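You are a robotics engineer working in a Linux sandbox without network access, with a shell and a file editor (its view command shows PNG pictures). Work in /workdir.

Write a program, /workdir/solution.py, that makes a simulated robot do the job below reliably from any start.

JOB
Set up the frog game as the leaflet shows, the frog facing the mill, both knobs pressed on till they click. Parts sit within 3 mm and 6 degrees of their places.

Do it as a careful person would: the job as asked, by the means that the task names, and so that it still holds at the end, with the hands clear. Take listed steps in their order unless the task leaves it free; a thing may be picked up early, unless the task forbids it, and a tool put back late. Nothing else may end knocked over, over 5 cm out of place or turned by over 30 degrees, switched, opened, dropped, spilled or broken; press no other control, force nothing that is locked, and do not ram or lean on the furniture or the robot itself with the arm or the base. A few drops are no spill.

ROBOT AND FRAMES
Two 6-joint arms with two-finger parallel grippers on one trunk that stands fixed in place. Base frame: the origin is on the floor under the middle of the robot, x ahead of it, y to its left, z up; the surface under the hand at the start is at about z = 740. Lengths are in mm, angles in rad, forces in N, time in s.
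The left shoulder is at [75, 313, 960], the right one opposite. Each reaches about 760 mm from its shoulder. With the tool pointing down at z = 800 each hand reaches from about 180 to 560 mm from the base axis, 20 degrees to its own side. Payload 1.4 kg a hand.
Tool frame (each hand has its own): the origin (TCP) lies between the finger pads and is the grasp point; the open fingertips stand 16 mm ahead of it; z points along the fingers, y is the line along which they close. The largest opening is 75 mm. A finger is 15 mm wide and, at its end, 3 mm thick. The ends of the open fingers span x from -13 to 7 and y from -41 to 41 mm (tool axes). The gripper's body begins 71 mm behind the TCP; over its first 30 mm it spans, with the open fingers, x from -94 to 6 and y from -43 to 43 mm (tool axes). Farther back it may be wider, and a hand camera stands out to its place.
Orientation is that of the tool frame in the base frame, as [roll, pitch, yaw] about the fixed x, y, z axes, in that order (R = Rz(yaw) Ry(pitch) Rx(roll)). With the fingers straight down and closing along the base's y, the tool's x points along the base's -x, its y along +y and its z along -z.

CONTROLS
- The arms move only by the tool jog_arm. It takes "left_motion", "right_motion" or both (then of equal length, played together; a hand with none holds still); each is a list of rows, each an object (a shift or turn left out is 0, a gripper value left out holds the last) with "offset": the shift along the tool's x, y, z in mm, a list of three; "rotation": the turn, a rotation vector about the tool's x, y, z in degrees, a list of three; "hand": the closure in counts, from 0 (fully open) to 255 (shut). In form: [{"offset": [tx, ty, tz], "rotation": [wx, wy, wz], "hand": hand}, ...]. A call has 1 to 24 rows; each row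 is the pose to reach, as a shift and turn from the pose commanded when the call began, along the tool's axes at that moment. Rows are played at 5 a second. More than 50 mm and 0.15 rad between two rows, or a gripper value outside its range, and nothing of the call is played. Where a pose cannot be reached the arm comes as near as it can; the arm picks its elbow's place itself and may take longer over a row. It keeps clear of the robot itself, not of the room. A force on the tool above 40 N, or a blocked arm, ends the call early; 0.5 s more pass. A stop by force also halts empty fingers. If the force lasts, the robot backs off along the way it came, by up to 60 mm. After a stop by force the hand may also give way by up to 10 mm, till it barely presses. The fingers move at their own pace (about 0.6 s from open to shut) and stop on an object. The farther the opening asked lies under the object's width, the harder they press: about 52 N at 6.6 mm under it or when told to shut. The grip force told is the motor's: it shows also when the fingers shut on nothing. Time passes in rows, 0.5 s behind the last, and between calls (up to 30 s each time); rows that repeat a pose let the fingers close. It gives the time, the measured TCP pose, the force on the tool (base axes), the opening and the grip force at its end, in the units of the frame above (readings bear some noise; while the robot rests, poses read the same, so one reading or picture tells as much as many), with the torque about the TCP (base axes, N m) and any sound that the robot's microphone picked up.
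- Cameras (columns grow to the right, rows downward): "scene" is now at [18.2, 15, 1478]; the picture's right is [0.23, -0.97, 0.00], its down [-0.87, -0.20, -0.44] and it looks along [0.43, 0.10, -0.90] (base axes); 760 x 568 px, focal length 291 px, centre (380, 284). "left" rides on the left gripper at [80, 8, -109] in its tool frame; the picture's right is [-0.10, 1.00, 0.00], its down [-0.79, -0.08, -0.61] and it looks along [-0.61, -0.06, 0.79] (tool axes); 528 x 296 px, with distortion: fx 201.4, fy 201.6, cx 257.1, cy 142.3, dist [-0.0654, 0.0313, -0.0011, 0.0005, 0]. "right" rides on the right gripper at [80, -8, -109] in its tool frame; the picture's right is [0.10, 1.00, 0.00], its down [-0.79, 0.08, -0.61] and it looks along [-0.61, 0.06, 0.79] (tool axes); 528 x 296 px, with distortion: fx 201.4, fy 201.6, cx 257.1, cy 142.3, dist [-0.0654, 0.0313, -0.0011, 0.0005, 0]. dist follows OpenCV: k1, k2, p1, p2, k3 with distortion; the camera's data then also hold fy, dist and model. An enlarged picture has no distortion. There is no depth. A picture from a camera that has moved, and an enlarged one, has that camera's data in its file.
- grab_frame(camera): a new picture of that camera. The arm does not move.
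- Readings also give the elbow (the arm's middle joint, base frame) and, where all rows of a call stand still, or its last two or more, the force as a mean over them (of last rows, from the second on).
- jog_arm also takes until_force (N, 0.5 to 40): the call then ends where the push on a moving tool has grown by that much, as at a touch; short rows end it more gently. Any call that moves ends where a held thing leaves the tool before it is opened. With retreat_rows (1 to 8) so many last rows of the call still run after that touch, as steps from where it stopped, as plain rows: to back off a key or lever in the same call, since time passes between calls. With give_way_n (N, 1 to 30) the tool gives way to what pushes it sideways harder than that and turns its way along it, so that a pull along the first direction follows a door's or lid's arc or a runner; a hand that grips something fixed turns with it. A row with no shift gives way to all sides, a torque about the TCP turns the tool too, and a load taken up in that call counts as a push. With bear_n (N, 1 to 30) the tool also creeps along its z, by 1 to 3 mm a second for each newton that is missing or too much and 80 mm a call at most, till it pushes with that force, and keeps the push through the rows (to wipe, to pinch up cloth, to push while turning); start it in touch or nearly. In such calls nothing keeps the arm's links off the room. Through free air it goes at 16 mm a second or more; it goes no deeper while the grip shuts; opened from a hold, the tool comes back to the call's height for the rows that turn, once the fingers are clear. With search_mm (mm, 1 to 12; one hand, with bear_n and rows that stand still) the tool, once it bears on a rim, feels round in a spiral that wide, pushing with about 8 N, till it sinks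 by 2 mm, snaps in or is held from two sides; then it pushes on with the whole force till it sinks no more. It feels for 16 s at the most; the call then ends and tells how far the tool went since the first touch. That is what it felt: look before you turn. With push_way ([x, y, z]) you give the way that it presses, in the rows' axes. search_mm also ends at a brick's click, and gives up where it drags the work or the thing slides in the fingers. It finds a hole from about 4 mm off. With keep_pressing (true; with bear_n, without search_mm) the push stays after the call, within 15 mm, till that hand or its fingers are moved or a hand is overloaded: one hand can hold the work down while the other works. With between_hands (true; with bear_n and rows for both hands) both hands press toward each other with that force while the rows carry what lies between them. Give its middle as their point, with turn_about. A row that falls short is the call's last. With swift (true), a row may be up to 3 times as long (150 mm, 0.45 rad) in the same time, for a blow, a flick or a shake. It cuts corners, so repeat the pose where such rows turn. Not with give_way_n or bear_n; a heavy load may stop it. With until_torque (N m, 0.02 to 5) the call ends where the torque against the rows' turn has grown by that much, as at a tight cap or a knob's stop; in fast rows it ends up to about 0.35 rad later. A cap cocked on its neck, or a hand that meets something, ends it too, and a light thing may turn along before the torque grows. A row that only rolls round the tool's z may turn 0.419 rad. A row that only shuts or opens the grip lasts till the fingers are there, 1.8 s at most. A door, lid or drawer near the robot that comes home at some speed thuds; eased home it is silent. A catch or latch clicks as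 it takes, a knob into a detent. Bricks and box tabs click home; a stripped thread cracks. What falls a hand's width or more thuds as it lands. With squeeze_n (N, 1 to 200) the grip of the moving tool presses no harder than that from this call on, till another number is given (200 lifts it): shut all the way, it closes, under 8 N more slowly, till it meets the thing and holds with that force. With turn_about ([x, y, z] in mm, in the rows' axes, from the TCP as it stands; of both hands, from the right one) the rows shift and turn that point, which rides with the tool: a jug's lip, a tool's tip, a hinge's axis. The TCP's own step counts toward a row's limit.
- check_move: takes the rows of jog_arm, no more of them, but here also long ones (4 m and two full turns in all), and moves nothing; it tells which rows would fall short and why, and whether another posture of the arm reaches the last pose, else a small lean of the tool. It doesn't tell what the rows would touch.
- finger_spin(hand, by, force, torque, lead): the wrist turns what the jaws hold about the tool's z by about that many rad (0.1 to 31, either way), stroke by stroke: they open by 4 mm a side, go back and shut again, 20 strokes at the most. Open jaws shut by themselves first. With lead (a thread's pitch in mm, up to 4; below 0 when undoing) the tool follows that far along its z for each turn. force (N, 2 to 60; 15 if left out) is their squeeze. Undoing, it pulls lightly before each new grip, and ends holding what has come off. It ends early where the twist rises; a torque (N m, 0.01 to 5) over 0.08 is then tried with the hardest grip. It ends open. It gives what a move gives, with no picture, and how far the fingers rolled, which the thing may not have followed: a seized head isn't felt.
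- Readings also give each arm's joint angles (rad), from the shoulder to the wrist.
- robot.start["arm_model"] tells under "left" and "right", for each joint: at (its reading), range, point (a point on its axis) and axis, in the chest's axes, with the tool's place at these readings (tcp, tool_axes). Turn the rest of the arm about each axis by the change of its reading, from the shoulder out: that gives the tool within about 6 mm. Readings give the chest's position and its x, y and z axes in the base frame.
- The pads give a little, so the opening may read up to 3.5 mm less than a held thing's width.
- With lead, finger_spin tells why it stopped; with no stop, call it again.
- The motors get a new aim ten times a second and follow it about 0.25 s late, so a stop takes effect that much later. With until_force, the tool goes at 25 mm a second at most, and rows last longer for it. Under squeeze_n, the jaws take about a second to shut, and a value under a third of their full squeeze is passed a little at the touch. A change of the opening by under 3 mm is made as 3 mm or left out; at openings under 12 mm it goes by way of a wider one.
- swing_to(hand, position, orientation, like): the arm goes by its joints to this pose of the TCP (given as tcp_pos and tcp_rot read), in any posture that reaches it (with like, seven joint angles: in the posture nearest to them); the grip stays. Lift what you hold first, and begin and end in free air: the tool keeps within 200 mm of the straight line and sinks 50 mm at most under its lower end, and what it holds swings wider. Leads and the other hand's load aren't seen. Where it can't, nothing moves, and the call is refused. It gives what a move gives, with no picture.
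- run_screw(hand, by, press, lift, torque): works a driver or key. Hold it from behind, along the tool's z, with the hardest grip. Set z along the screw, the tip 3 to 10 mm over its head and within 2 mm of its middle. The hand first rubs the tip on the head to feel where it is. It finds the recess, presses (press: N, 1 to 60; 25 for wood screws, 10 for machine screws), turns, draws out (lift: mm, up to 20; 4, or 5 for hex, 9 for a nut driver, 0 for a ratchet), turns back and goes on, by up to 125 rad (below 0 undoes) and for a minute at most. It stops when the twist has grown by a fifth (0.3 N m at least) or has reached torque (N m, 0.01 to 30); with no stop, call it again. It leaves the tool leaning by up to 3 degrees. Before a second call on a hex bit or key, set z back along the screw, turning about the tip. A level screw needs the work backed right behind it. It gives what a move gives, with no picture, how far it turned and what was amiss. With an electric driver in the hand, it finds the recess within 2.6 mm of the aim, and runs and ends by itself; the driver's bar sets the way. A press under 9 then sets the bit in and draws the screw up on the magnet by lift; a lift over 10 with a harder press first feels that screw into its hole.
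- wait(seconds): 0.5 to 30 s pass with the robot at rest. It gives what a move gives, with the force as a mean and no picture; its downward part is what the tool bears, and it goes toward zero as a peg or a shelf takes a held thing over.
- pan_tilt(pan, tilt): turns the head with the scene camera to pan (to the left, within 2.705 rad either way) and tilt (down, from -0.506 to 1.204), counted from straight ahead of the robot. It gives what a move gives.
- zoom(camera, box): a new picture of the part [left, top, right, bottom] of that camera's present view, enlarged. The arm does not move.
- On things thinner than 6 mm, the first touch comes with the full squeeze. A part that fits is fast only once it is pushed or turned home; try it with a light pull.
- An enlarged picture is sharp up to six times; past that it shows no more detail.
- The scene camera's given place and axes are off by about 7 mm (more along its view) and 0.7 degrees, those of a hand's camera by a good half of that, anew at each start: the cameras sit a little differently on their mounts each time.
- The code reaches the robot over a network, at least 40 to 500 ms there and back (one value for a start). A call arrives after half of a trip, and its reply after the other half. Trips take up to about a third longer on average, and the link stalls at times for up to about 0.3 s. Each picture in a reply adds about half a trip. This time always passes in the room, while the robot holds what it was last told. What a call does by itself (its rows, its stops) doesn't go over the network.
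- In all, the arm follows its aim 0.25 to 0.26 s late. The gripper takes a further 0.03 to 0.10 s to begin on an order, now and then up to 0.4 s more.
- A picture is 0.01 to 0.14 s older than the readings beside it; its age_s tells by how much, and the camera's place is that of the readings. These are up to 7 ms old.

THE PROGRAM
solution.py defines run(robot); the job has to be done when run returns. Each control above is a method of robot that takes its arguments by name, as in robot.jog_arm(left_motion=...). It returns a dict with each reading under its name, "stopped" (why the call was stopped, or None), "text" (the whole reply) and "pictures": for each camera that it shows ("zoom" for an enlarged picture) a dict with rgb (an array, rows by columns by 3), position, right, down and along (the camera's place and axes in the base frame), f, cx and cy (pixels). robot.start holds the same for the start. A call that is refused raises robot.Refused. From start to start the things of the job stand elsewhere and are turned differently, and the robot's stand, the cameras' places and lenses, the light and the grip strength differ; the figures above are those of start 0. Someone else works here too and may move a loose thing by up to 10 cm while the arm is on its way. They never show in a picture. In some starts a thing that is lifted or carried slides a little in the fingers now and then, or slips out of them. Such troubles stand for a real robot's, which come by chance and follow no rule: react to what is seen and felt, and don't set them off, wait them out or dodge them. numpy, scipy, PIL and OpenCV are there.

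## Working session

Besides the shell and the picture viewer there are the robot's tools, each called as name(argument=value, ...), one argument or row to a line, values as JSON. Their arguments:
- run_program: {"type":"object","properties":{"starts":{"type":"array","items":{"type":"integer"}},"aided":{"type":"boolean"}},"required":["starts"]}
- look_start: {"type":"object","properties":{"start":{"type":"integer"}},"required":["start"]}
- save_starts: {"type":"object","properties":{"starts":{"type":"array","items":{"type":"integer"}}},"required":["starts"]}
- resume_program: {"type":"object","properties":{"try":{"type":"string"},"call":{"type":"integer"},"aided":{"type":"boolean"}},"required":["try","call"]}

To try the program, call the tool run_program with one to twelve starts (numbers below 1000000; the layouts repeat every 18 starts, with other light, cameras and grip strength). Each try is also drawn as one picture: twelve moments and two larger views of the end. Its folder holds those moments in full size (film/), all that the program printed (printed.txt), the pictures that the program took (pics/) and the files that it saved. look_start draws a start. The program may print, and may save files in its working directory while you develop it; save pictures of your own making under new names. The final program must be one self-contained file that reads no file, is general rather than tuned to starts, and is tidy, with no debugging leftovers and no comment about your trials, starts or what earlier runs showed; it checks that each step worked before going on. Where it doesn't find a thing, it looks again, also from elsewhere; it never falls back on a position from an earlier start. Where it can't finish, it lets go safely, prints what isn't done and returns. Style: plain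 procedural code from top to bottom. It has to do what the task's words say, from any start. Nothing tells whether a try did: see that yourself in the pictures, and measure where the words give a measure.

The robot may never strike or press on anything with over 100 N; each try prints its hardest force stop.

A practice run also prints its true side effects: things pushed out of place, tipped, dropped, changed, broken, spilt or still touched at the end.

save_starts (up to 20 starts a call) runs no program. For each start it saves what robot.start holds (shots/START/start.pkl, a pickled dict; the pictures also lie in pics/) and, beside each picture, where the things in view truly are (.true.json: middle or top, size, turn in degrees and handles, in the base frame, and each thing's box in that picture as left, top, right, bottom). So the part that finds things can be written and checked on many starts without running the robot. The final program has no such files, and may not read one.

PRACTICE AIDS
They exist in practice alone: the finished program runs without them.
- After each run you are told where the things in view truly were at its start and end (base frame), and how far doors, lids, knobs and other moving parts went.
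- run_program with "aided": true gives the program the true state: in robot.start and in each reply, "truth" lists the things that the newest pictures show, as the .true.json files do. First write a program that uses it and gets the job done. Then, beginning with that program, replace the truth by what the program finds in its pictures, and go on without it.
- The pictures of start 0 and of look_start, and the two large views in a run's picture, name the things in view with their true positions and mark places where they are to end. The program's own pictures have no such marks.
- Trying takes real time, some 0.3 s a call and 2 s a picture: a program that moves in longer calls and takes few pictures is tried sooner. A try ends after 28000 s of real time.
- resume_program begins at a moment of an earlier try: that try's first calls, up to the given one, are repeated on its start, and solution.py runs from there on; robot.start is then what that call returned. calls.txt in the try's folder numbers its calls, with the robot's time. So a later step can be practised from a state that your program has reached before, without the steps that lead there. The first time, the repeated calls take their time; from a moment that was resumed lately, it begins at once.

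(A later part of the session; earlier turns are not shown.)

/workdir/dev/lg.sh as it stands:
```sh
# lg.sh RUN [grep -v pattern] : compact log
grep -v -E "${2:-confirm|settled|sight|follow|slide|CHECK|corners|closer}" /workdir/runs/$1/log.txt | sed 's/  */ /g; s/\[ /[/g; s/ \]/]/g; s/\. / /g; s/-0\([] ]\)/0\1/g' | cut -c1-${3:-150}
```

run_program(
  starts=[15,17,28,29,24,26,30,34,21,23,20,22],
  aided=true,
)

```text
start 15: the program ran to its end; ended at 1017 s after 846 calls; force stops 0; side effects: none; picture: runs/019_start15/film.png
truly, at the start (base frame, mm): tall post middle [615.0, 419.0, 794.0], turned -97.0 degrees; short post middle [416.0, 347.0, 769.0], turned -107.0 degrees; tall post middle [685.0, 266.0, 794.0], turned -57.0 degrees; short post middle [492.0, 365.0, 769.0], turned -63.0 degrees; back panel middle [540.0, 310.0, 792.0], turned 0.0 degrees; side panel middle [540.0, 260.0, 784.0], turned 0.0 degrees; side panel middle [540.0, 210.0, 784.0], turned 0.0 degrees; cast frog middle [639.0, -288.0, 773.0], turned -83.0 degrees; mill frame middle [521.0, -255.0, 763.0], turned -125.0 degrees; paddle wheel middle [363.0, -261.0, 753.0], turned -52.0 degrees; bridge middle [633.0, -381.0, 767.0], turned -89.0 degrees; bridge middle [544.0, -369.0, 767.0], turned -55.0 degrees; post knob middle [362.0, -369.0, 754.0], turned -84.0 degrees; post knob middle [427.0, -350.0, 754.0], turned -79.0 degrees
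truly, at the end (base frame, mm): tall post middle [650.0, 130.0, 812.0], turned -89.0 degrees; short post middle [448.0, -155.0, 787.0], turned 0.0 degrees; tall post middle [652.0, -154.0, 812.0], turned -180.0 degrees; short post middle [446.0, 129.0, 787.0], turned 90.0 degrees; back panel middle [650.0, -12.0, 821.0], turned -90.0 degrees; side panel middle [548.0, 130.0, 813.0], turned 0.0 degrees; side panel middle [551.0, -155.0, 813.0], turned 0.0 degrees; cast frog middle [588.0, -12.0, 798.0], turned -90.0 degrees; mill frame middle [491.0, -13.0, 788.0], turned -90.0 degrees; paddle wheel middle [490.0, -11.0, 799.0], turned 90.0 degrees; bridge middle [509.0, -98.0, 792.0], turned -90.0 degrees; bridge middle [508.0, 73.0, 792.0], turned 91.0 degrees; post knob middle [652.0, -154.0, 871.0], turned -72.0 degrees; post knob middle [650.0, 130.0, 871.0], turned -24.0 degrees
The frog game is set up.

start 17: the program ran to its end; ended at 998 s after 867 calls; force stops 0; side effects: none; picture: runs/019_start17/film.png
truly, at the start (base frame, mm): tall post middle [651.0, 402.0, 794.0], turned -84.0 degrees; short post middle [605.0, 397.0, 769.0], turned -85.0 degrees; tall post middle [692.0, 358.0, 794.0], turned -107.0 degrees; short post middle [293.0, 379.0, 769.0], turned -107.0 degrees; back panel middle [540.0, 310.0, 792.0], turned 0.0 degrees; side panel middle [540.0, 260.0, 784.0], turned 0.0 degrees; side panel middle [540.0, 210.0, 784.0], turned 0.0 degrees; cast frog middle [626.0, -283.0, 773.0], turned -53.0 degrees; mill frame middle [520.0, -286.0, 763.0], turned -89.0 degrees; paddle wheel middle [379.0, -278.0, 753.0], turned -75.0 degrees; bridge middle [642.0, -371.0, 767.0], turned -123.0 degrees; bridge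 middle [558.0, -402.0, 767.0], turned -81.0 degrees; post knob middle [435.0, -349.0, 754.0], turned -114.0 degrees; post knob middle [504.0, -377.0, 754.0], turned -64.0 degrees
truly, at the end (base frame, mm): tall post middle [650.0, 126.0, 812.0], turned -90.0 degrees; short post middle [446.0, 127.0, 787.0], turned 90.0 degrees; tall post middle [650.0, -158.0, 812.0], turned 180.0 degrees; short post middle [445.0, -157.0, 787.0], turned 90.0 degrees; back panel middle [650.0, -16.0, 821.0], turned -90.0 degrees; side panel middle [549.0, 127.0, 813.0], turned 0.0 degrees; side panel middle [548.0, -158.0, 813.0], turned 0.0 degrees; cast frog middle [587.0, -15.0, 798.0], turned -91.0 degrees; mill frame middle [490.0, -15.0, 788.0], turned -90.0 degrees; paddle wheel middle [490.0, -15.0, 799.0], turned 90.0 degrees; bridge middle [508.0, -101.0, 792.0], turned -90.0 degrees; bridge middle [508.0, 71.0, 792.0], turned 90.0 degrees; post knob middle [650.0, 126.0, 871.0], turned -40.0 degrees; post knob middle [650.0, -158.0, 871.0], turned -39.0 degrees
Setback: the arm stopped: stopped in row 4 (left hand): the held thing left the tool; the commanded pose is now the measured one
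The frog game is set up.

start 28: the program ran to its end; ended at 1230 s after 813 calls; force stops 0; side effects: none; picture: runs/019_start28/film.png
truly, at the start (base frame, mm): tall post middle [729.0, 373.0, 794.0], turned -58.0 degrees; short post middle [372.0, 348.0, 769.0], turned -120.0 degrees; tall post middle [629.0, 411.0, 794.0], turned -54.0 degrees; short post middle [473.0, 447.0, 769.0], turned -118.0 degrees; back panel middle [540.0, 310.0, 792.0], turned 0.0 degrees; side panel middle [540.0, 260.0, 784.0], turned 0.0 degrees; side panel middle [540.0, 210.0, 784.0], turned 0.0 degrees; cast frog middle [687.0, -242.0, 773.0], turned -82.0 degrees; mill frame middle [523.0, -235.0, 763.0], turned -118.0 degrees; paddle wheel middle [386.0, -239.0, 753.0], turned -97.0 degrees; bridge middle [620.0, -383.0, 767.0], turned -59.0 degrees; bridge middle [517.0, -360.0, 767.0], turned -117.0 degrees; post knob middle [425.0, -316.0, 754.0], turned -89.0 degrees; post knob middle [357.0, -408.0, 754.0], turned -123.0 degrees
truly, at the end (base frame, mm): tall post middle [650.0, 126.0, 812.0], turned -90.0 degrees; short post middle [445.0, -157.0, 787.0], turned 180.0 degrees; tall post middle [650.0, -158.0, 812.0], turned -180.0 degrees; short post middle [446.0, 126.0, 787.0], turned 180.0 degrees; back panel middle [649.0, -17.0, 821.0], turned -90.0 degrees; side panel middle [549.0, 126.0, 813.0], turned 0.0 degrees; side panel middle [548.0, -157.0, 813.0], turned 0.0 degrees; cast frog middle [587.0, -16.0, 798.0], turned -90.0 degrees; mill frame middle [490.0, -16.0, 788.0], turned -90.0 degrees; paddle wheel middle [490.0, -14.0, 799.0], turned -90.0 degrees; bridge middle [508.0, -102.0, 792.0], turned 89.0 degrees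; bridge middle [508.0, 70.0, 792.0], turned -90.0 degrees; post knob middle [650.0, 126.0, 871.0], turned -53.0 degrees; post knob middle [650.0, -158.0, 871.0], turned -102.0 degrees
The frog game is set up.

start 29: the program ran to its end; ended at 1271 s after 892 calls; force stops 0; side effects: none; picture: runs/019_start29/film.png
truly, at the start (base frame, mm): tall post middle [700.0, 276.0, 794.0], turned -66.0 degrees; short post middle [432.0, 348.0, 769.0], turned -73.0 degrees; tall post middle [643.0, 344.0, 794.0], turned -89.0 degrees; short post middle [443.0, 452.0, 769.0], turned -107.0 degrees; back panel middle [540.0, 310.0, 792.0], turned 0.0 degrees; side panel middle [540.0, 260.0, 784.0], turned 0.0 degrees; side panel middle [540.0, 210.0, 784.0], turned 0.0 degrees; cast frog middle [633.0, -252.0, 773.0], turned -64.0 degrees; mill frame middle [509.0, -269.0, 763.0], turned -126.0 degrees; paddle wheel middle [390.0, -158.0, 753.0], turned -76.0 degrees; bridge middle [750.0, -291.0, 767.0], turned -128.0 degrees; bridge middle [575.0, -422.0, 767.0], turned -102.0 degrees; post knob middle [314.0, -262.0, 754.0], turned -96.0 degrees; post knob middle [516.0, -405.0, 754.0], turned -77.0 degrees
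truly, at the end (base frame, mm): tall post middle [651.0, -158.0, 812.0], turned 180.0 degrees; short post middle [447.0, -157.0, 787.0], turned -90.0 degrees; tall post middle [651.0, 127.0, 812.0], turned -90.0 degrees; short post middle [447.0, 126.0, 787.0], turned 180.0 degrees; back panel middle [651.0, -15.0, 821.0], turned -90.0 degrees; side panel middle [550.0, 127.0, 813.0], turned 0.0 degrees; side panel middle [550.0, -157.0, 813.0], turned 0.0 degrees; cast frog middle [589.0, -16.0, 798.0], turned -90.0 degrees; mill frame middle [491.0, -15.0, 788.0], turned -90.0 degrees; paddle wheel middle [491.0, -13.0, 799.0], turned -90.0 degrees; bridge middle [509.0, -102.0, 792.0], turned -90.0 degrees; bridge middle [509.0, 70.0, 792.0], turned -90.0 degrees; post knob middle [651.0, 127.0, 871.0], turned -111.0 degrees; post knob middle [651.0, -158.0, 871.0], turned -29.0 degrees
Setback: the bridge is no longer where it was seen
Setback: the back panel does not go all the way down
Setback: the board was lost from sight
The frog game is set up.

start 24: the program ran to its end; ended at 968 s after 832 calls; force stops 0; side effects: none; picture: runs/019_start24/film.png
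truly, at the start (base frame, mm): tall post middle [550.0, 440.0, 794.0], turned -119.0 degrees; short post middle [542.0, 391.0, 769.0], turned -110.0 degrees; tall post middle [483.0, 351.0, 794.0], turned -60.0 degrees; short post middle [482.0, 413.0, 769.0], turned -84.0 degrees; back panel middle [540.0, 310.0, 792.0], turned 0.0 degrees; side panel middle [540.0, 260.0, 784.0], turned 0.0 degrees; side panel middle [540.0, 210.0, 784.0], turned 0.0 degrees; cast frog middle [697.0, -275.0, 773.0], turned -82.0 degrees; mill frame middle [495.0, -282.0, 763.0], turned -118.0 degrees; paddle wheel middle [330.0, -224.0, 753.0], turned -105.0 degrees; bridge middle [689.0, -408.0, 767.0], turned -83.0 degrees; bridge middle [499.0, -398.0, 767.0], turned -79.0 degrees; post knob middle [573.0, -324.0, 754.0], turned -109.0 degrees; post knob middle [311.0, -369.0, 754.0], turned -50.0 degrees
truly, at the end (base frame, mm): tall post middle [652.0, 127.0, 812.0], turned 180.0 degrees; short post middle [447.0, 127.0, 787.0], turned 180.0 degrees; tall post middle [651.0, -157.0, 812.0], turned -90.0 degrees; short post middle [447.0, -157.0, 787.0], turned 180.0 degrees; back panel middle [651.0, -15.0, 821.0], turned -90.0 degrees; side panel middle [550.0, 127.0, 813.0], turned 0.0 degrees; side panel middle [549.0, -158.0, 813.0], turned 0.0 degrees; cast frog middle [588.0, -15.0, 798.0], turned -90.0 degrees; mill frame middle [491.0, -15.0, 788.0], turned -90.0 degrees; paddle wheel middle [491.0, -17.0, 799.0], turned -91.0 degrees; bridge middle [509.0, -101.0, 792.0], turned -90.0 degrees; bridge middle [509.0, 71.0, 792.0], turned 90.0 degrees; post knob middle [652.0, 127.0, 871.0], turned -60.0 degrees; post knob middle [651.0, -157.0, 871.0], turned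 -9.0 degrees
The frog game is set up.

start 26: the program ran to its end; ended at 1241 s after 994 calls; force stops 0; side effects: none; picture: runs/019_start26/film.png
truly, at the start (base frame, mm): tall post middle [727.0, 298.0, 794.0], turned -62.0 degrees; short post middle [451.0, 344.0, 769.0], turned -74.0 degrees; tall post middle [662.0, 369.0, 794.0], turned -57.0 degrees; short post middle [325.0, 377.0, 769.0], turned -53.0 degrees; back panel middle [540.0, 310.0, 792.0], turned 0.0 degrees; side panel middle [540.0, 260.0, 784.0], turned 0.0 degrees; side panel middle [540.0, 210.0, 784.0], turned 0.0 degrees; cast frog middle [670.0, -276.0, 773.0], turned -103.0 degrees; mill frame middle [580.0, -290.0, 763.0], turned -113.0 degrees; paddle wheel middle [412.0, -228.0, 753.0], turned -88.0 degrees; bridge middle [673.0, -400.0, 767.0], turned -90.0 degrees; bridge middle [587.0, -377.0, 767.0], turned -58.0 degrees; post knob middle [512.0, -301.0, 754.0], turned -99.0 degrees; post knob middle [440.0, -460.0, 754.0], turned -91.0 degrees
truly, at the end (base frame, mm): tall post middle [650.0, -156.0, 812.0], turned 180.0 degrees; short post middle [446.0, -155.0, 787.0], turned -90.0 degrees; tall post middle [651.0, 128.0, 812.0], turned -90.0 degrees; short post middle [447.0, 128.0, 787.0], turned 180.0 degrees; back panel middle [650.0, -15.0, 821.0], turned -90.0 degrees; side panel middle [550.0, 128.0, 813.0], turned 0.0 degrees; side panel middle [549.0, -156.0, 813.0], turned 0.0 degrees; cast frog middle [588.0, -14.0, 798.0], turned -90.0 degrees; mill frame middle [490.0, -14.0, 788.0], turned -90.0 degrees; paddle wheel middle [490.0, -13.0, 799.0], turned -90.0 degrees; bridge middle [508.0, -100.0, 792.0], turned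 -90.0 degrees; bridge middle [509.0, 72.0, 792.0], turned 90.0 degrees; post knob middle [651.0, 128.0, 871.0], turned -11.0 degrees
Setback: the frog is no longer where it was seen
Setback: the left arm has no free way
Setback: the arm stopped: stopped in row 7 (right hand): the held thing left the tool; the commanded pose is now the measured one
Setback: the left arm fell short
Setback: the left arm fell short
Setback: the left arm fell short
Setback: the left arm fell short
Setback: the left arm fell short
Setback: the left arm fell short
Setback: the left arm fell short
Setback: no knob is to be seen
Setback: no knob is to be seen
Setback: no knob is to be seen
Setback: no knob is to be seen
Setback: no knob is to be seen
Setback: no knob is to be seen
Setback: no knob is to be seen
Not done: a knob is not in its place

start 30: the program ran to its end; ended at 838 s after 542 calls; force stops 0; side effects: none; picture: runs/019_start30/film.png
truly, at the start (base frame, mm): tall post middle [628.0, 446.0, 794.0], turned -104.0 degrees; short post middle [420.0, 349.0, 769.0], turned -116.0 degrees; tall post middle [564.0, 380.0, 794.0], turned -89.0 degrees; short post middle [349.0, 270.0, 769.0], turned -53.0 degrees; back panel middle [540.0, 310.0, 792.0], turned 0.0 degrees; side panel middle [540.0, 260.0, 784.0], turned 0.0 degrees; side panel middle [540.0, 210.0, 784.0], turned 0.0 degrees; cast frog middle [765.0, -166.0, 773.0], turned -108.0 degrees; mill frame middle [629.0, -290.0, 763.0], turned -105.0 degrees; paddle wheel middle [428.0, -250.0, 753.0], turned -78.0 degrees; bridge middle [737.0, -260.0, 767.0], turned -118.0 degrees; bridge middle [508.0, -284.0, 767.0], turned -120.0 degrees; post knob middle [474.0, -363.0, 754.0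], turned -67.0 degrees; post knob middle [326.0, -284.0, 754.0], turned -101.0 degrees
truly, at the end (base frame, mm): tall post middle [652.0, 127.0, 812.0], turned -90.0 degrees; short post middle [420.0, 349.0, 769.0], turned -116.0 degrees; tall post middle [651.0, -157.0, 812.0], turned 180.0 degrees; short post middle [336.0, 269.0, 752.0], turned -38.0 degrees; back panel middle [540.0, 310.0, 792.0], turned 0.0 degrees; side panel middle [540.0, 260.0, 784.0], turned 0.0 degrees; side panel middle [540.0, 210.0, 784.0], turned 0.0 degrees; cast frog middle [589.0, -15.0, 798.0], turned -90.0 degrees; mill frame middle [492.0, -15.0, 788.0], turned -90.0 degrees; paddle wheel middle [492.0, -15.0, 799.0], turned 90.0 degrees; bridge middle [510.0, -101.0, 792.0], turned -90.0 degrees; bridge middle [510.0, 71.0, 792.0], turned -90.0 degrees; post knob middle [474.0, -363.0, 754.0], turned -67.0 degrees; post knob middle [326.0, -284.0, 754.0], turned -101.0 degrees
Setback: the arm stopped: stopped in row 8 (left hand): the held thing left the tool; the commanded pose is now the measured one
Setback: the short post is no longer where it was seen
Setback: the short post is no longer where it was seen
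Setback: the short post is no longer where it was seen
Setback: the short post is no longer where it was seen
Setback: the short post is no longer where it was seen
Setback: the short post is no longer where it was seen
Not done: a short post is not in its place; a short post is not in its place; a back panel is not in its place; a side panel is not in its place; a side panel is not in its place; a knob is not in its place; a knob is not in its place

start 34: the program ran to its end; ended at 520 s after 373 calls; force stops 0; side effects: none; picture: runs/019_start34/film.png
truly, at the start (base frame, mm): tall post middle [636.0, 432.0, 794.0], turned -94.0 degrees; short post middle [360.0, 370.0, 769.0], turned -112.0 degrees; tall post middle [537.0, 401.0, 794.0], turned -77.0 degrees; short post middle [503.0, 462.0, 769.0], turned -108.0 degrees; back panel middle [540.0, 310.0, 792.0], turned 0.0 degrees; side panel middle [540.0, 260.0, 784.0], turned 0.0 degrees; side panel middle [540.0, 210.0, 784.0], turned 0.0 degrees; cast frog middle [630.0, -250.0, 773.0], turned -68.0 degrees; mill frame middle [508.0, -248.0, 763.0], turned -112.0 degrees; paddle wheel middle [417.0, -262.0, 753.0], turned -75.0 degrees; bridge middle [763.0, -292.0, 767.0], turned -90.0 degrees; bridge middle [544.0, -360.0, 767.0], turned -73.0 degrees; post knob middle [364.0, -369.0, 754.0], turned -96.0 degrees; post knob middle [546.0, -441.0, 754.0], turned -109.0 degrees
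truly, at the end (base frame, mm): tall post middle [636.0, 432.0, 794.0], turned -94.0 degrees; short post middle [360.0, 370.0, 769.0], turned -112.0 degrees; tall post middle [537.0, 401.0, 794.0], turned -77.0 degrees; short post middle [503.0, 462.0, 769.0], turned -108.0 degrees; back panel middle [540.0, 310.0, 792.0], turned 0.0 degrees; side panel middle [540.0, 260.0, 784.0], turned 0.0 degrees; side panel middle [540.0, 210.0, 784.0], turned 0.0 degrees; cast frog middle [585.0, -12.0, 798.0], turned -90.0 degrees; mill frame middle [488.0, -12.0, 788.0], turned -90.0 degrees; paddle wheel middle [488.0, -12.0, 799.0], turned 90.0 degrees; bridge middle [633.0, -358.0, 749.0], turned -96.0 degrees; bridge middle [506.0, 74.0, 792.0], turned 90.0 degrees; post knob middle [364.0, -369.0, 754.0], turned -96.0 degrees; post knob middle [546.0, -441.0, 754.0], turned -109.0 degrees
Setback: the arm stopped: stopped in row 7 (right hand): the held thing left the tool; the commanded pose is now the measured one
Setback: there is no way to take the bridge to its place
Setback: there is no way to take the bridge to its place
Setback: there is no way to take the bridge to its place
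Setback: there is no way to take the bridge to its place
Setback: there is no way to take the bridge to its place
Setback: there is no way to take the bridge to its place
Not done: a bridge is not in its place; a tall post is not in its place; a tall post is not in its place; a short post is not in its place; a short post is not in its place; a back panel is not in its place; a side panel is not in its place; a side panel is not in its place; a knob is not in its place; a knob is not in its place

start 21: the program ran to its end; ended at 1429 s after 866 calls; force stops 0; side effects: none; picture: runs/019_start21/film.png
truly, at the start (base frame, mm): tall post middle [766.0, 260.0, 794.0], turned -87.0 degrees; short post middle [494.0, 357.0, 769.0], turned -112.0 degrees; tall post middle [565.0, 352.0, 794.0], turned -70.0 degrees; short post middle [306.0, 268.0, 769.0], turned -114.0 degrees; back panel middle [540.0, 310.0, 792.0], turned 0.0 degrees; side panel middle [540.0, 260.0, 784.0], turned 0.0 degrees; side panel middle [540.0, 210.0, 784.0], turned 0.0 degrees; cast frog middle [636.0, -280.0, 773.0], turned -99.0 degrees; mill frame middle [503.0, -255.0, 763.0], turned -129.0 degrees; paddle wheel middle [326.0, -151.0, 753.0], turned -58.0 degrees; bridge middle [613.0, -382.0, 767.0], turned -116.0 degrees; bridge middle [516.0, -346.0, 767.0], turned -117.0 degrees; post knob middle [398.0, -359.0, 754.0], turned -114.0 degrees; post knob middle [310.0, -398.0, 754.0], turned -98.0 degrees
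truly, at the end (base frame, mm): tall post middle [655.0, 127.0, 812.0], turned -90.0 degrees; short post middle [451.0, 127.0, 787.0], turned 90.0 degrees; tall post middle [655.0, -157.0, 812.0], turned -90.0 degrees; short post middle [450.0, -157.0, 787.0], turned 90.0 degrees; back panel middle [655.0, -15.0, 821.0], turned -90.0 degrees; side panel middle [554.0, 127.0, 813.0], turned 0.0 degrees; side panel middle [553.0, -157.0, 813.0], turned 0.0 degrees; cast frog middle [592.0, -15.0, 798.0], turned -90.0 degrees; mill frame middle [495.0, -15.0, 788.0], turned -90.0 degrees; paddle wheel middle [495.0, -14.0, 799.0], turned 90.0 degrees; bridge middle [513.0, -101.0, 792.0], turned -90.0 degrees; bridge middle [513.0, 70.0, 792.0], turned -90.0 degrees; post knob middle [655.0, 127.0, 871.0], turned -56.0 degrees; post knob middle [655.0, -157.0, 871.0], turned -57.0 degrees
Setback: the tall post is no longer where it was seen
Setback: the tall post is no longer where it was seen
Setback: the arm stopped: stopped in row 6 (left hand): the held thing left the tool; the commanded pose is now the measured one
Setback: the arm stopped: stopped in row 4 (left hand): the held thing left the tool; the commanded pose is now the measured one
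The frog game is set up.

start 23: the program ran to its end; ended at 955 s after 779 calls; force stops 0; side effects: none; picture: runs/019_start23/film.png
truly, at the start (base frame, mm): tall post middle [681.0, 415.0, 794.0], turned -108.0 degrees; short post middle [497.0, 376.0, 769.0], turned -115.0 degrees; tall post middle [678.0, 361.0, 794.0], turned -113.0 degrees; short post middle [330.0, 342.0, 769.0], turned -121.0 degrees; back panel middle [540.0, 310.0, 792.0], turned 0.0 degrees; side panel middle [540.0, 260.0, 784.0], turned 0.0 degrees; side panel middle [540.0, 210.0, 784.0], turned 0.0 degrees; cast frog middle [673.0, -249.0, 773.0], turned -85.0 degrees; mill frame middle [562.0, -241.0, 763.0], turned -83.0 degrees; paddle wheel middle [453.0, -271.0, 753.0], turned -57.0 degrees; bridge middle [597.0, -348.0, 767.0], turned -103.0 degrees; bridge middle [503.0, -427.0, 767.0], turned -116.0 degrees; post knob middle [460.0, -348.0, 754.0], turned -98.0 degrees; post knob middle [332.0, -378.0, 754.0], turned -57.0 degrees
truly, at the end (base frame, mm): tall post middle [650.0, 129.0, 812.0], turned -90.0 degrees; short post middle [445.0, 128.0, 787.0], turned 90.0 degrees; tall post middle [650.0, -156.0, 812.0], turned 180.0 degrees; short post middle [445.0, -156.0, 787.0], turned -180.0 degrees; back panel middle [649.0, -13.0, 821.0], turned -90.0 degrees; side panel middle [548.0, 128.0, 813.0], turned 0.0 degrees; side panel middle [548.0, -156.0, 813.0], turned 0.0 degrees; cast frog middle [587.0, -14.0, 798.0], turned -90.0 degrees; mill frame middle [489.0, -14.0, 788.0], turned -90.0 degrees; paddle wheel middle [489.0, -13.0, 799.0], turned 90.0 degrees; bridge middle [508.0, 72.0, 792.0], turned -90.0 degrees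; bridge middle [508.0, -100.0, 792.0], turned -90.0 degrees; post knob middle [650.0, 129.0, 871.0], turned -16.0 degrees; post knob middle [650.0, -156.0, 871.0], turned -18.0 degrees
Setback: the frog is no longer where it was seen
The frog game is set up.

start 20: the program ran to its end; ended at 1343 s after 1070 calls; force stops 0; side effects: none; picture: runs/019_start20/film.png
truly, at the start (base frame, mm): tall post middle [622.0, 449.0, 794.0], turned -83.0 degrees; short post middle [436.0, 345.0, 769.0], turned -125.0 degrees; tall post middle [625.0, 345.0, 794.0], turned -61.0 degrees; short post middle [350.0, 361.0, 769.0], turned -65.0 degrees; back panel middle [540.0, 310.0, 792.0], turned 0.0 degrees; side panel middle [540.0, 260.0, 784.0], turned 0.0 degrees; side panel middle [540.0, 210.0, 784.0], turned 0.0 degrees; cast frog middle [635.0, -230.0, 773.0], turned -109.0 degrees; mill frame middle [541.0, -276.0, 763.0], turned -83.0 degrees; paddle wheel middle [333.0, -255.0, 753.0], turned -66.0 degrees; bridge middle [620.0, -313.0, 767.0], turned -88.0 degrees; bridge middle [533.0, -422.0, 767.0], turned -120.0 degrees; post knob middle [459.0, -219.0, 754.0], turned -103.0 degrees; post knob middle [426.0, -451.0, 754.0], turned -72.0 degrees
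truly, at the end (base frame, mm): tall post middle [652.0, 130.0, 812.0], turned -90.0 degrees; short post middle [448.0, 130.0, 787.0], turned 180.0 degrees; tall post middle [652.0, -154.0, 812.0], turned -89.0 degrees; short post middle [448.0, -154.0, 787.0], turned -180.0 degrees; back panel middle [652.0, -12.0, 821.0], turned -90.0 degrees; side panel middle [551.0, 131.0, 813.0], turned 0.0 degrees; side panel middle [551.0, -155.0, 813.0], turned 0.0 degrees; cast frog middle [589.0, -12.0, 798.0], turned -90.0 degrees; mill frame middle [492.0, -12.0, 788.0], turned -90.0 degrees; paddle wheel middle [493.0, -10.0, 799.0], turned 90.0 degrees; bridge middle [510.0, 74.0, 792.0], turned 90.0 degrees; bridge middle [510.0, -98.0, 792.0], turned -90.0 degrees; post knob middle [652.0, 130.0, 871.0], turned -31.0 degrees; post knob middle [652.0, -154.0, 871.0], turned -46.0 degrees
Setback: the bridge does not go into its socket
Setback: the back panel does not go all the way down
The frog game is set up.

start 22: the program ran to its end; ended at 869 s after 512 calls; force stops 0; side effects: none; picture: runs/019_start22/film.png
truly, at the start (base frame, mm): tall post middle [774.0, 344.0, 794.0], turned -83.0 degrees; short post middle [376.0, 341.0, 769.0], turned -102.0 degrees; tall post middle [566.0, 438.0, 794.0], turned -58.0 degrees; short post middle [516.0, 399.0, 769.0], turned -56.0 degrees; back panel middle [540.0, 310.0, 792.0], turned 0.0 degrees; side panel middle [540.0, 260.0, 784.0], turned 0.0 degrees; side panel middle [540.0, 210.0, 784.0], turned 0.0 degrees; cast frog middle [626.0, -287.0, 773.0], turned -48.0 degrees; mill frame middle [491.0, -252.0, 763.0], turned -70.0 degrees; paddle wheel middle [363.0, -272.0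, 753.0], turned -94.0 degrees; bridge middle [702.0, -397.0, 767.0], turned -115.0 degrees; bridge middle [515.0, -339.0, 767.0], turned -61.0 degrees; post knob middle [522.0, -413.0, 754.0], turned -107.0 degrees; post knob middle [321.0, -390.0, 754.0], turned -63.0 degrees
truly, at the end (base frame, mm): tall post middle [774.0, 344.0, 794.0], turned -83.0 degrees; short post middle [376.0, 341.0, 769.0], turned -102.0 degrees; tall post middle [478.0, 451.0, 752.0], turned -90.0 degrees; short post middle [652.0, -158.0, 787.0], turned -90.0 degrees; back panel middle [540.0, 310.0, 792.0], turned 0.0 degrees; side panel middle [540.0, 260.0, 784.0], turned 0.0 degrees; side panel middle [540.0, 210.0, 784.0], turned 0.0 degrees; cast frog middle [589.0, -16.0, 798.0], turned -90.0 degrees; mill frame middle [492.0, -15.0, 788.0], turned -90.0 degrees; paddle wheel middle [491.0, -16.0, 799.0], turned -90.0 degrees; bridge middle [510.0, -101.0, 792.0], turned -90.0 degrees; bridge middle [510.0, 70.0, 792.0], turned 90.0 degrees; post knob middle [522.0, -413.0, 754.0], turned -107.0 degrees; post knob middle [321.0, -390.0, 754.0], turned -63.0 degrees
Setback: the frog is no longer where it was seen
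Setback: the tall post is no longer where it was seen
Setback: the tall post sits askew in the hand
Setback: the tall post is no longer where it was seen
Setback: the tall post is no longer where it was seen
Setback: the tall post is no longer where it was seen
Setback: the tall post is no longer where it was seen
Not done: a tall post is not in its place; a tall post is not in its place; a short post is not in its place; a short post is not in its place; a back panel is not in its place; a side panel is not in its place; a side panel is not in its place; a knob is not in its place; a knob is not in its place
```

```bash
cd /workdir; cp -r src src_019; python dev/sum.py 019 | cut -c1-330; L="settled|follow|slide|CHECK|sight"; sh dev/lg.sh 019_start30 "$L" 200 | grep -A32 "left the tool; the com" | grep -v " hold \[" | cut -c1-190
```

```text
15: su22 le15 le15 pu38 fr48 mi39 wh43 br39 br42 TP44 TP38 SP70 SP65 BP59 SP52 SP67 kn42 kn41 pu31 END () 1016.20
17: su21 le15 le15 pu33 fr39 mi36 wh44 br44 br39 TP16[DROP@315] TP25~ [lost short@352] TP48 TP44 SP41 SP45 BP61 SP64 SP72 kn48 kn43 pu28 END () 997.50
20: su24 le15 le15 se8 pu40 fr46 mi40 wh74 br96[bridge does not go into its socket@367] br44 br100 TP45 [lost short@574] TP38 SP38 SP37 BP70[back panel does not go all way down@747] BP61 SP57 SP55 kn46 kn43 pu30 END () 1342.60
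21: su22 le15 le15 pu52 fr39 mi41 wh48 br41 br38 TP5~[moved@333] TP4~[moved@341] se8 TP41 [lost short@400] TP46 SP16[DROP@462] SP46 SP39 BP17[DROP@572] BP57 SP53 SP56 kn40 kn43 pu27 END () 1427.10
22: su22 le15 le15 se7 pu36 fr5[moved@109] fr45 mi37 wh41 br39 br25~ br39 TP41? TP5[moved@400] TP34[tall post sits askew in hand@427] [lost tall@441] [lost short@442] TP5[moved@451] TP5[moved@459] TP5[moved@467] TP5[moved@475] pu30 [lost tall@511] END (tall post tall post short post short post back panel side panel side panel kn
23: su23 le15 le15 pu33 fr5[moved@96] fr39 mi41 wh54 br40 br40 TP39 TP39 SP42 SP39 BP62 SP55 SP53 kn40 kn39 pu27 END () 954.90
24: su25 le15 le15 pu55 fr40 mi44 wh47 br46 br28~ br40 TP47 TP37 SP38 SP46 BP57 SP50 SP50 kn46 kn41 pu27 END () 967.20
26: su33 le15 le15 pu33 fr5[moved@106] fr41 mi41 wh48 br64 br24~ br49 TP20[left arm has no free way@400] TP41 TP71 SP38 SP37 BP60 SP63 SP58 kn17[DROP@807] se12[left arm fell short@823] se11[left arm fell short@836] se11[left arm fell short@849] se11[left arm fell short@862] se11[left arm fell short@875] se11[left arm fell short@
28: su20 le15 le15 pu35 fr44 mi38 wh54 br56 br46 TP41 TP41 SP40 SP40 BP53 SP56 SP64 kn48 kn40 pu31 END () 1228.30
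29: su21 le15 le15 pu59 fr38 mi37 wh44 br5[moved@245] br41 br43 TP41 TP50 SP43 SP37 BP77[back panel does not go all way down@569] BP55 SP53 SP51 kn42[board was lost from sight@801] kn48 pu36 END () 1269.70
30: su21 le15 le15 pu33 fr39 mi23~ mi38 wh48 br54 br43 TP41 TP45 SP19[DROP@453] SP5[moved@464] SP4[moved@472] SP4[moved@480] SP4[moved@488] SP4[moved@496] SP4[moved@504] pu31 END (short post short post back panel side panel side panel knob knob) 836.80
34: su20 le15 le15 pu35 fr44 mi39 wh45 br43 br17~[DROP@284] br1[there is no way to take bridge to its place@292] br8[there is no way to take bridge to its place@302] br7[there is no way to take bridge to its place@311] br7[there is no way to take bridge to its place@320] br7[there is no way to take bridge to its place@329] br7[t
452 TEXT stopped in row 8 (left hand): the held thing left the tool; the commanded pose is now the measured one
452 HEARD thud
453 SETBACK the arm stopped: stopped in row 8 (left hand): the held thing left the tool; the commanded pose is now the measured one 
459 confirm scene upright short post 14.98 [317.1 259.5 740.] -180.00 ((short 0.15)) [-16.5 -5.2 17.]
460 confirm scene lying short post 46.94 [357.2 246.4 752.4] 168.91 ((short 0.86) (short 0.87) (short 0.86) (short 0.87)) [0.7 -0.4 0.]
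460 STEP short post at [-102 -142.] 2
461 fit look_closer short post 0.89 0 ((s 0.89 150)) [0.1 0 0 0 0.1 0.] [0.8 -0.4 0.]
461 PLAN short post left 10.87 True 24 [-10.2 0 54.5] [8.3 0 -5.6] (46 46)
464 fit come_to short post 0.19 0 ((l 0.19 112)) [0 0 0 0 0 0.] [0.8 -0.4 0.]
464 SETBACK the short post is no longer where it was seen 
468 confirm scene upright short post 14.17 [317.4 259.1 740.] -180.00 ((short 0.18)) [-16.2 -5.5 17.]
469 confirm scene lying short post 45.88 [357.2 246.5 752.3] 176.39 ((short 0.86) (short 0.87) (short 0.86) (short 0.87)) [0.8 -0.3 0.]
469 STEP short post at [-102 -142.] 3
470 fit look_closer short post 0.89 0 ((s 0.89 150)) [0.1 -0.1 0 0 0 -0.] [0.8 -0.4 0.]
470 PLAN short post left 10.84 True 24 [-10.2 0 54.5] [8.3 0 -5.6] (46 46)
472 fit come_to short post 0.21 1 ((l 0.25 88)) [0 0 0 0 0 0.] [0.8 -0.4 0.]
472 SETBACK the short post is no longer where it was seen 
476 confirm scene upright short post 13.13 [317.4 259.1 740.] -180.00 ((short 0.15)) [-16.2 -5.5 17.]
477 confirm scene lying short post 43.95 [357.2 246.5 752.3] 176.33 ((short 0.85) (short 0.87) (short 0.86) (short 0.87)) [0.8 -0.4 0.]
477 STEP short post at [-102 -142.] 4
478 fit look_closer short post 0.89 0 ((s 0.89 150)) [0.1 0 0 0 0 0.] [0.8 -0.4 0.]
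478 PLAN short post left 10.84 True 24 [-10.2 0 54.5] [8.3 0 -5.6] (46 46)
480 fit come_to short post 0.20 1 ((l 0.24 88)) [0 0 0 0 0 0.] [0.8 -0.4 0.]
480 SETBACK the short post is no longer where it was seen 
484 confirm scene upright short post 14.03 [317.3 259.2 740.] -180.00 ((short 0.18)) [-16.3 -5.4 17.]
485 confirm scene lying short post 44.56 [357.3 246.5 752.2] -175.49 ((short 0.87) (short 0.86) (short 0.87) (short 0.85)) [0.8 -0.4 0.]
485 STEP short post at [-102 -142.] 5
486 fit look_closer short post 0.88 0 ((s 0.88 150)) [0.1 0 0 0 0 0.] [0.8 -0.4 0.]
486 PLAN short post left 10.83 True 24 [-10.2 0 54.5] [8.3 0 -5.6] (46 46)
488 fit come_to short post 0.20 1 ((l 0.24 96)) [0 0 0 0 0 0.] [0.8 -0.4 0.]
488 SETBACK the short post is no longer where it was seen 
492 confirm scene upright short post 15.88 [317.5 257.1 740.] -180.00 ((short 0.14)) [-16.1 -7.6 17.]
493 confirm scene lying short post 47.39 [357.2 246.4 752.4] 168.51 ((short 0.85) (short 0.87) (short 0.86) (short 0.87)) [0.8 -0.3 0.]
493 STEP short post at [-102 -142.] 6
494 fit look_closer short post 0.89 0 ((s 0.89 150)) [0.1 -0.1 0 0 0 0.] [0.8 -0.4 0.]
```

```bash
cd /workdir; wc -l src/*.py; ls dev runs | head -120
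```

```text
   168 src/a_geo.py
   140 src/b_parts.py
   220 src/c_vis.py
   137 src/d_kin.py
   146 src/e_arm.py
   398 src/f_see.py
   343 src/g_plan.py
   137 src/h_board.py
   389 src/i_handle.py
   129 src/y_dev.py
   104 src/z_run.py
  2311 total
dev:
b0.py
build.sh
cal.pkl
cal1.py
e1.py
e2.py
e3.py
ed.py
errs.pkl
f2.py
g0.py
g1.py
g2.py
g3.py
g4.py
g5.py
ga.py
ga2.py
gb.py
gc.py
gd.py
ge.py
gf.py
j0.py
j1.py
k0.py
k1.py
keep_solution.py
kin.py
kn.py
l0.py
lg.sh
lib.py
looks.py
m.png
mont.py
mv0.py
o1.txt
o2.txt
old_kin.py
p0.py
p1.py
p2.py
q0.py
r1.py
r2.py
r3.py
r4.py
rp.py
sf.py
slips.py
st.sh
sum.py
t0.py
v0.py
v1.py
zp.py

runs:
002_start1
003_start1
004_start1
005_start1
006_start1
006_start2
006_start3
007_start1
008_start1
009_start1
009_start3
010_start0
010_start1
011_start0
011_start3
012_start0
012_start12
012_start3
013_start0
014_start0
014_start3
014_start5
015_start0
015_start12
015_start16
015_start3
015_start5
015_start7
016_start12
016_start16
017_start16
018_start0
018_start1
018_start10
018_start11
018_start13
018_start14
018_start2
018_start4
018_start6
018_start7
018_start8
018_start9
019_start15
019_start17
019_start20
019_start21
019_start22
019_start23
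019_start24
019_start26
019_start28
019_start29
019_start30
019_start34
```

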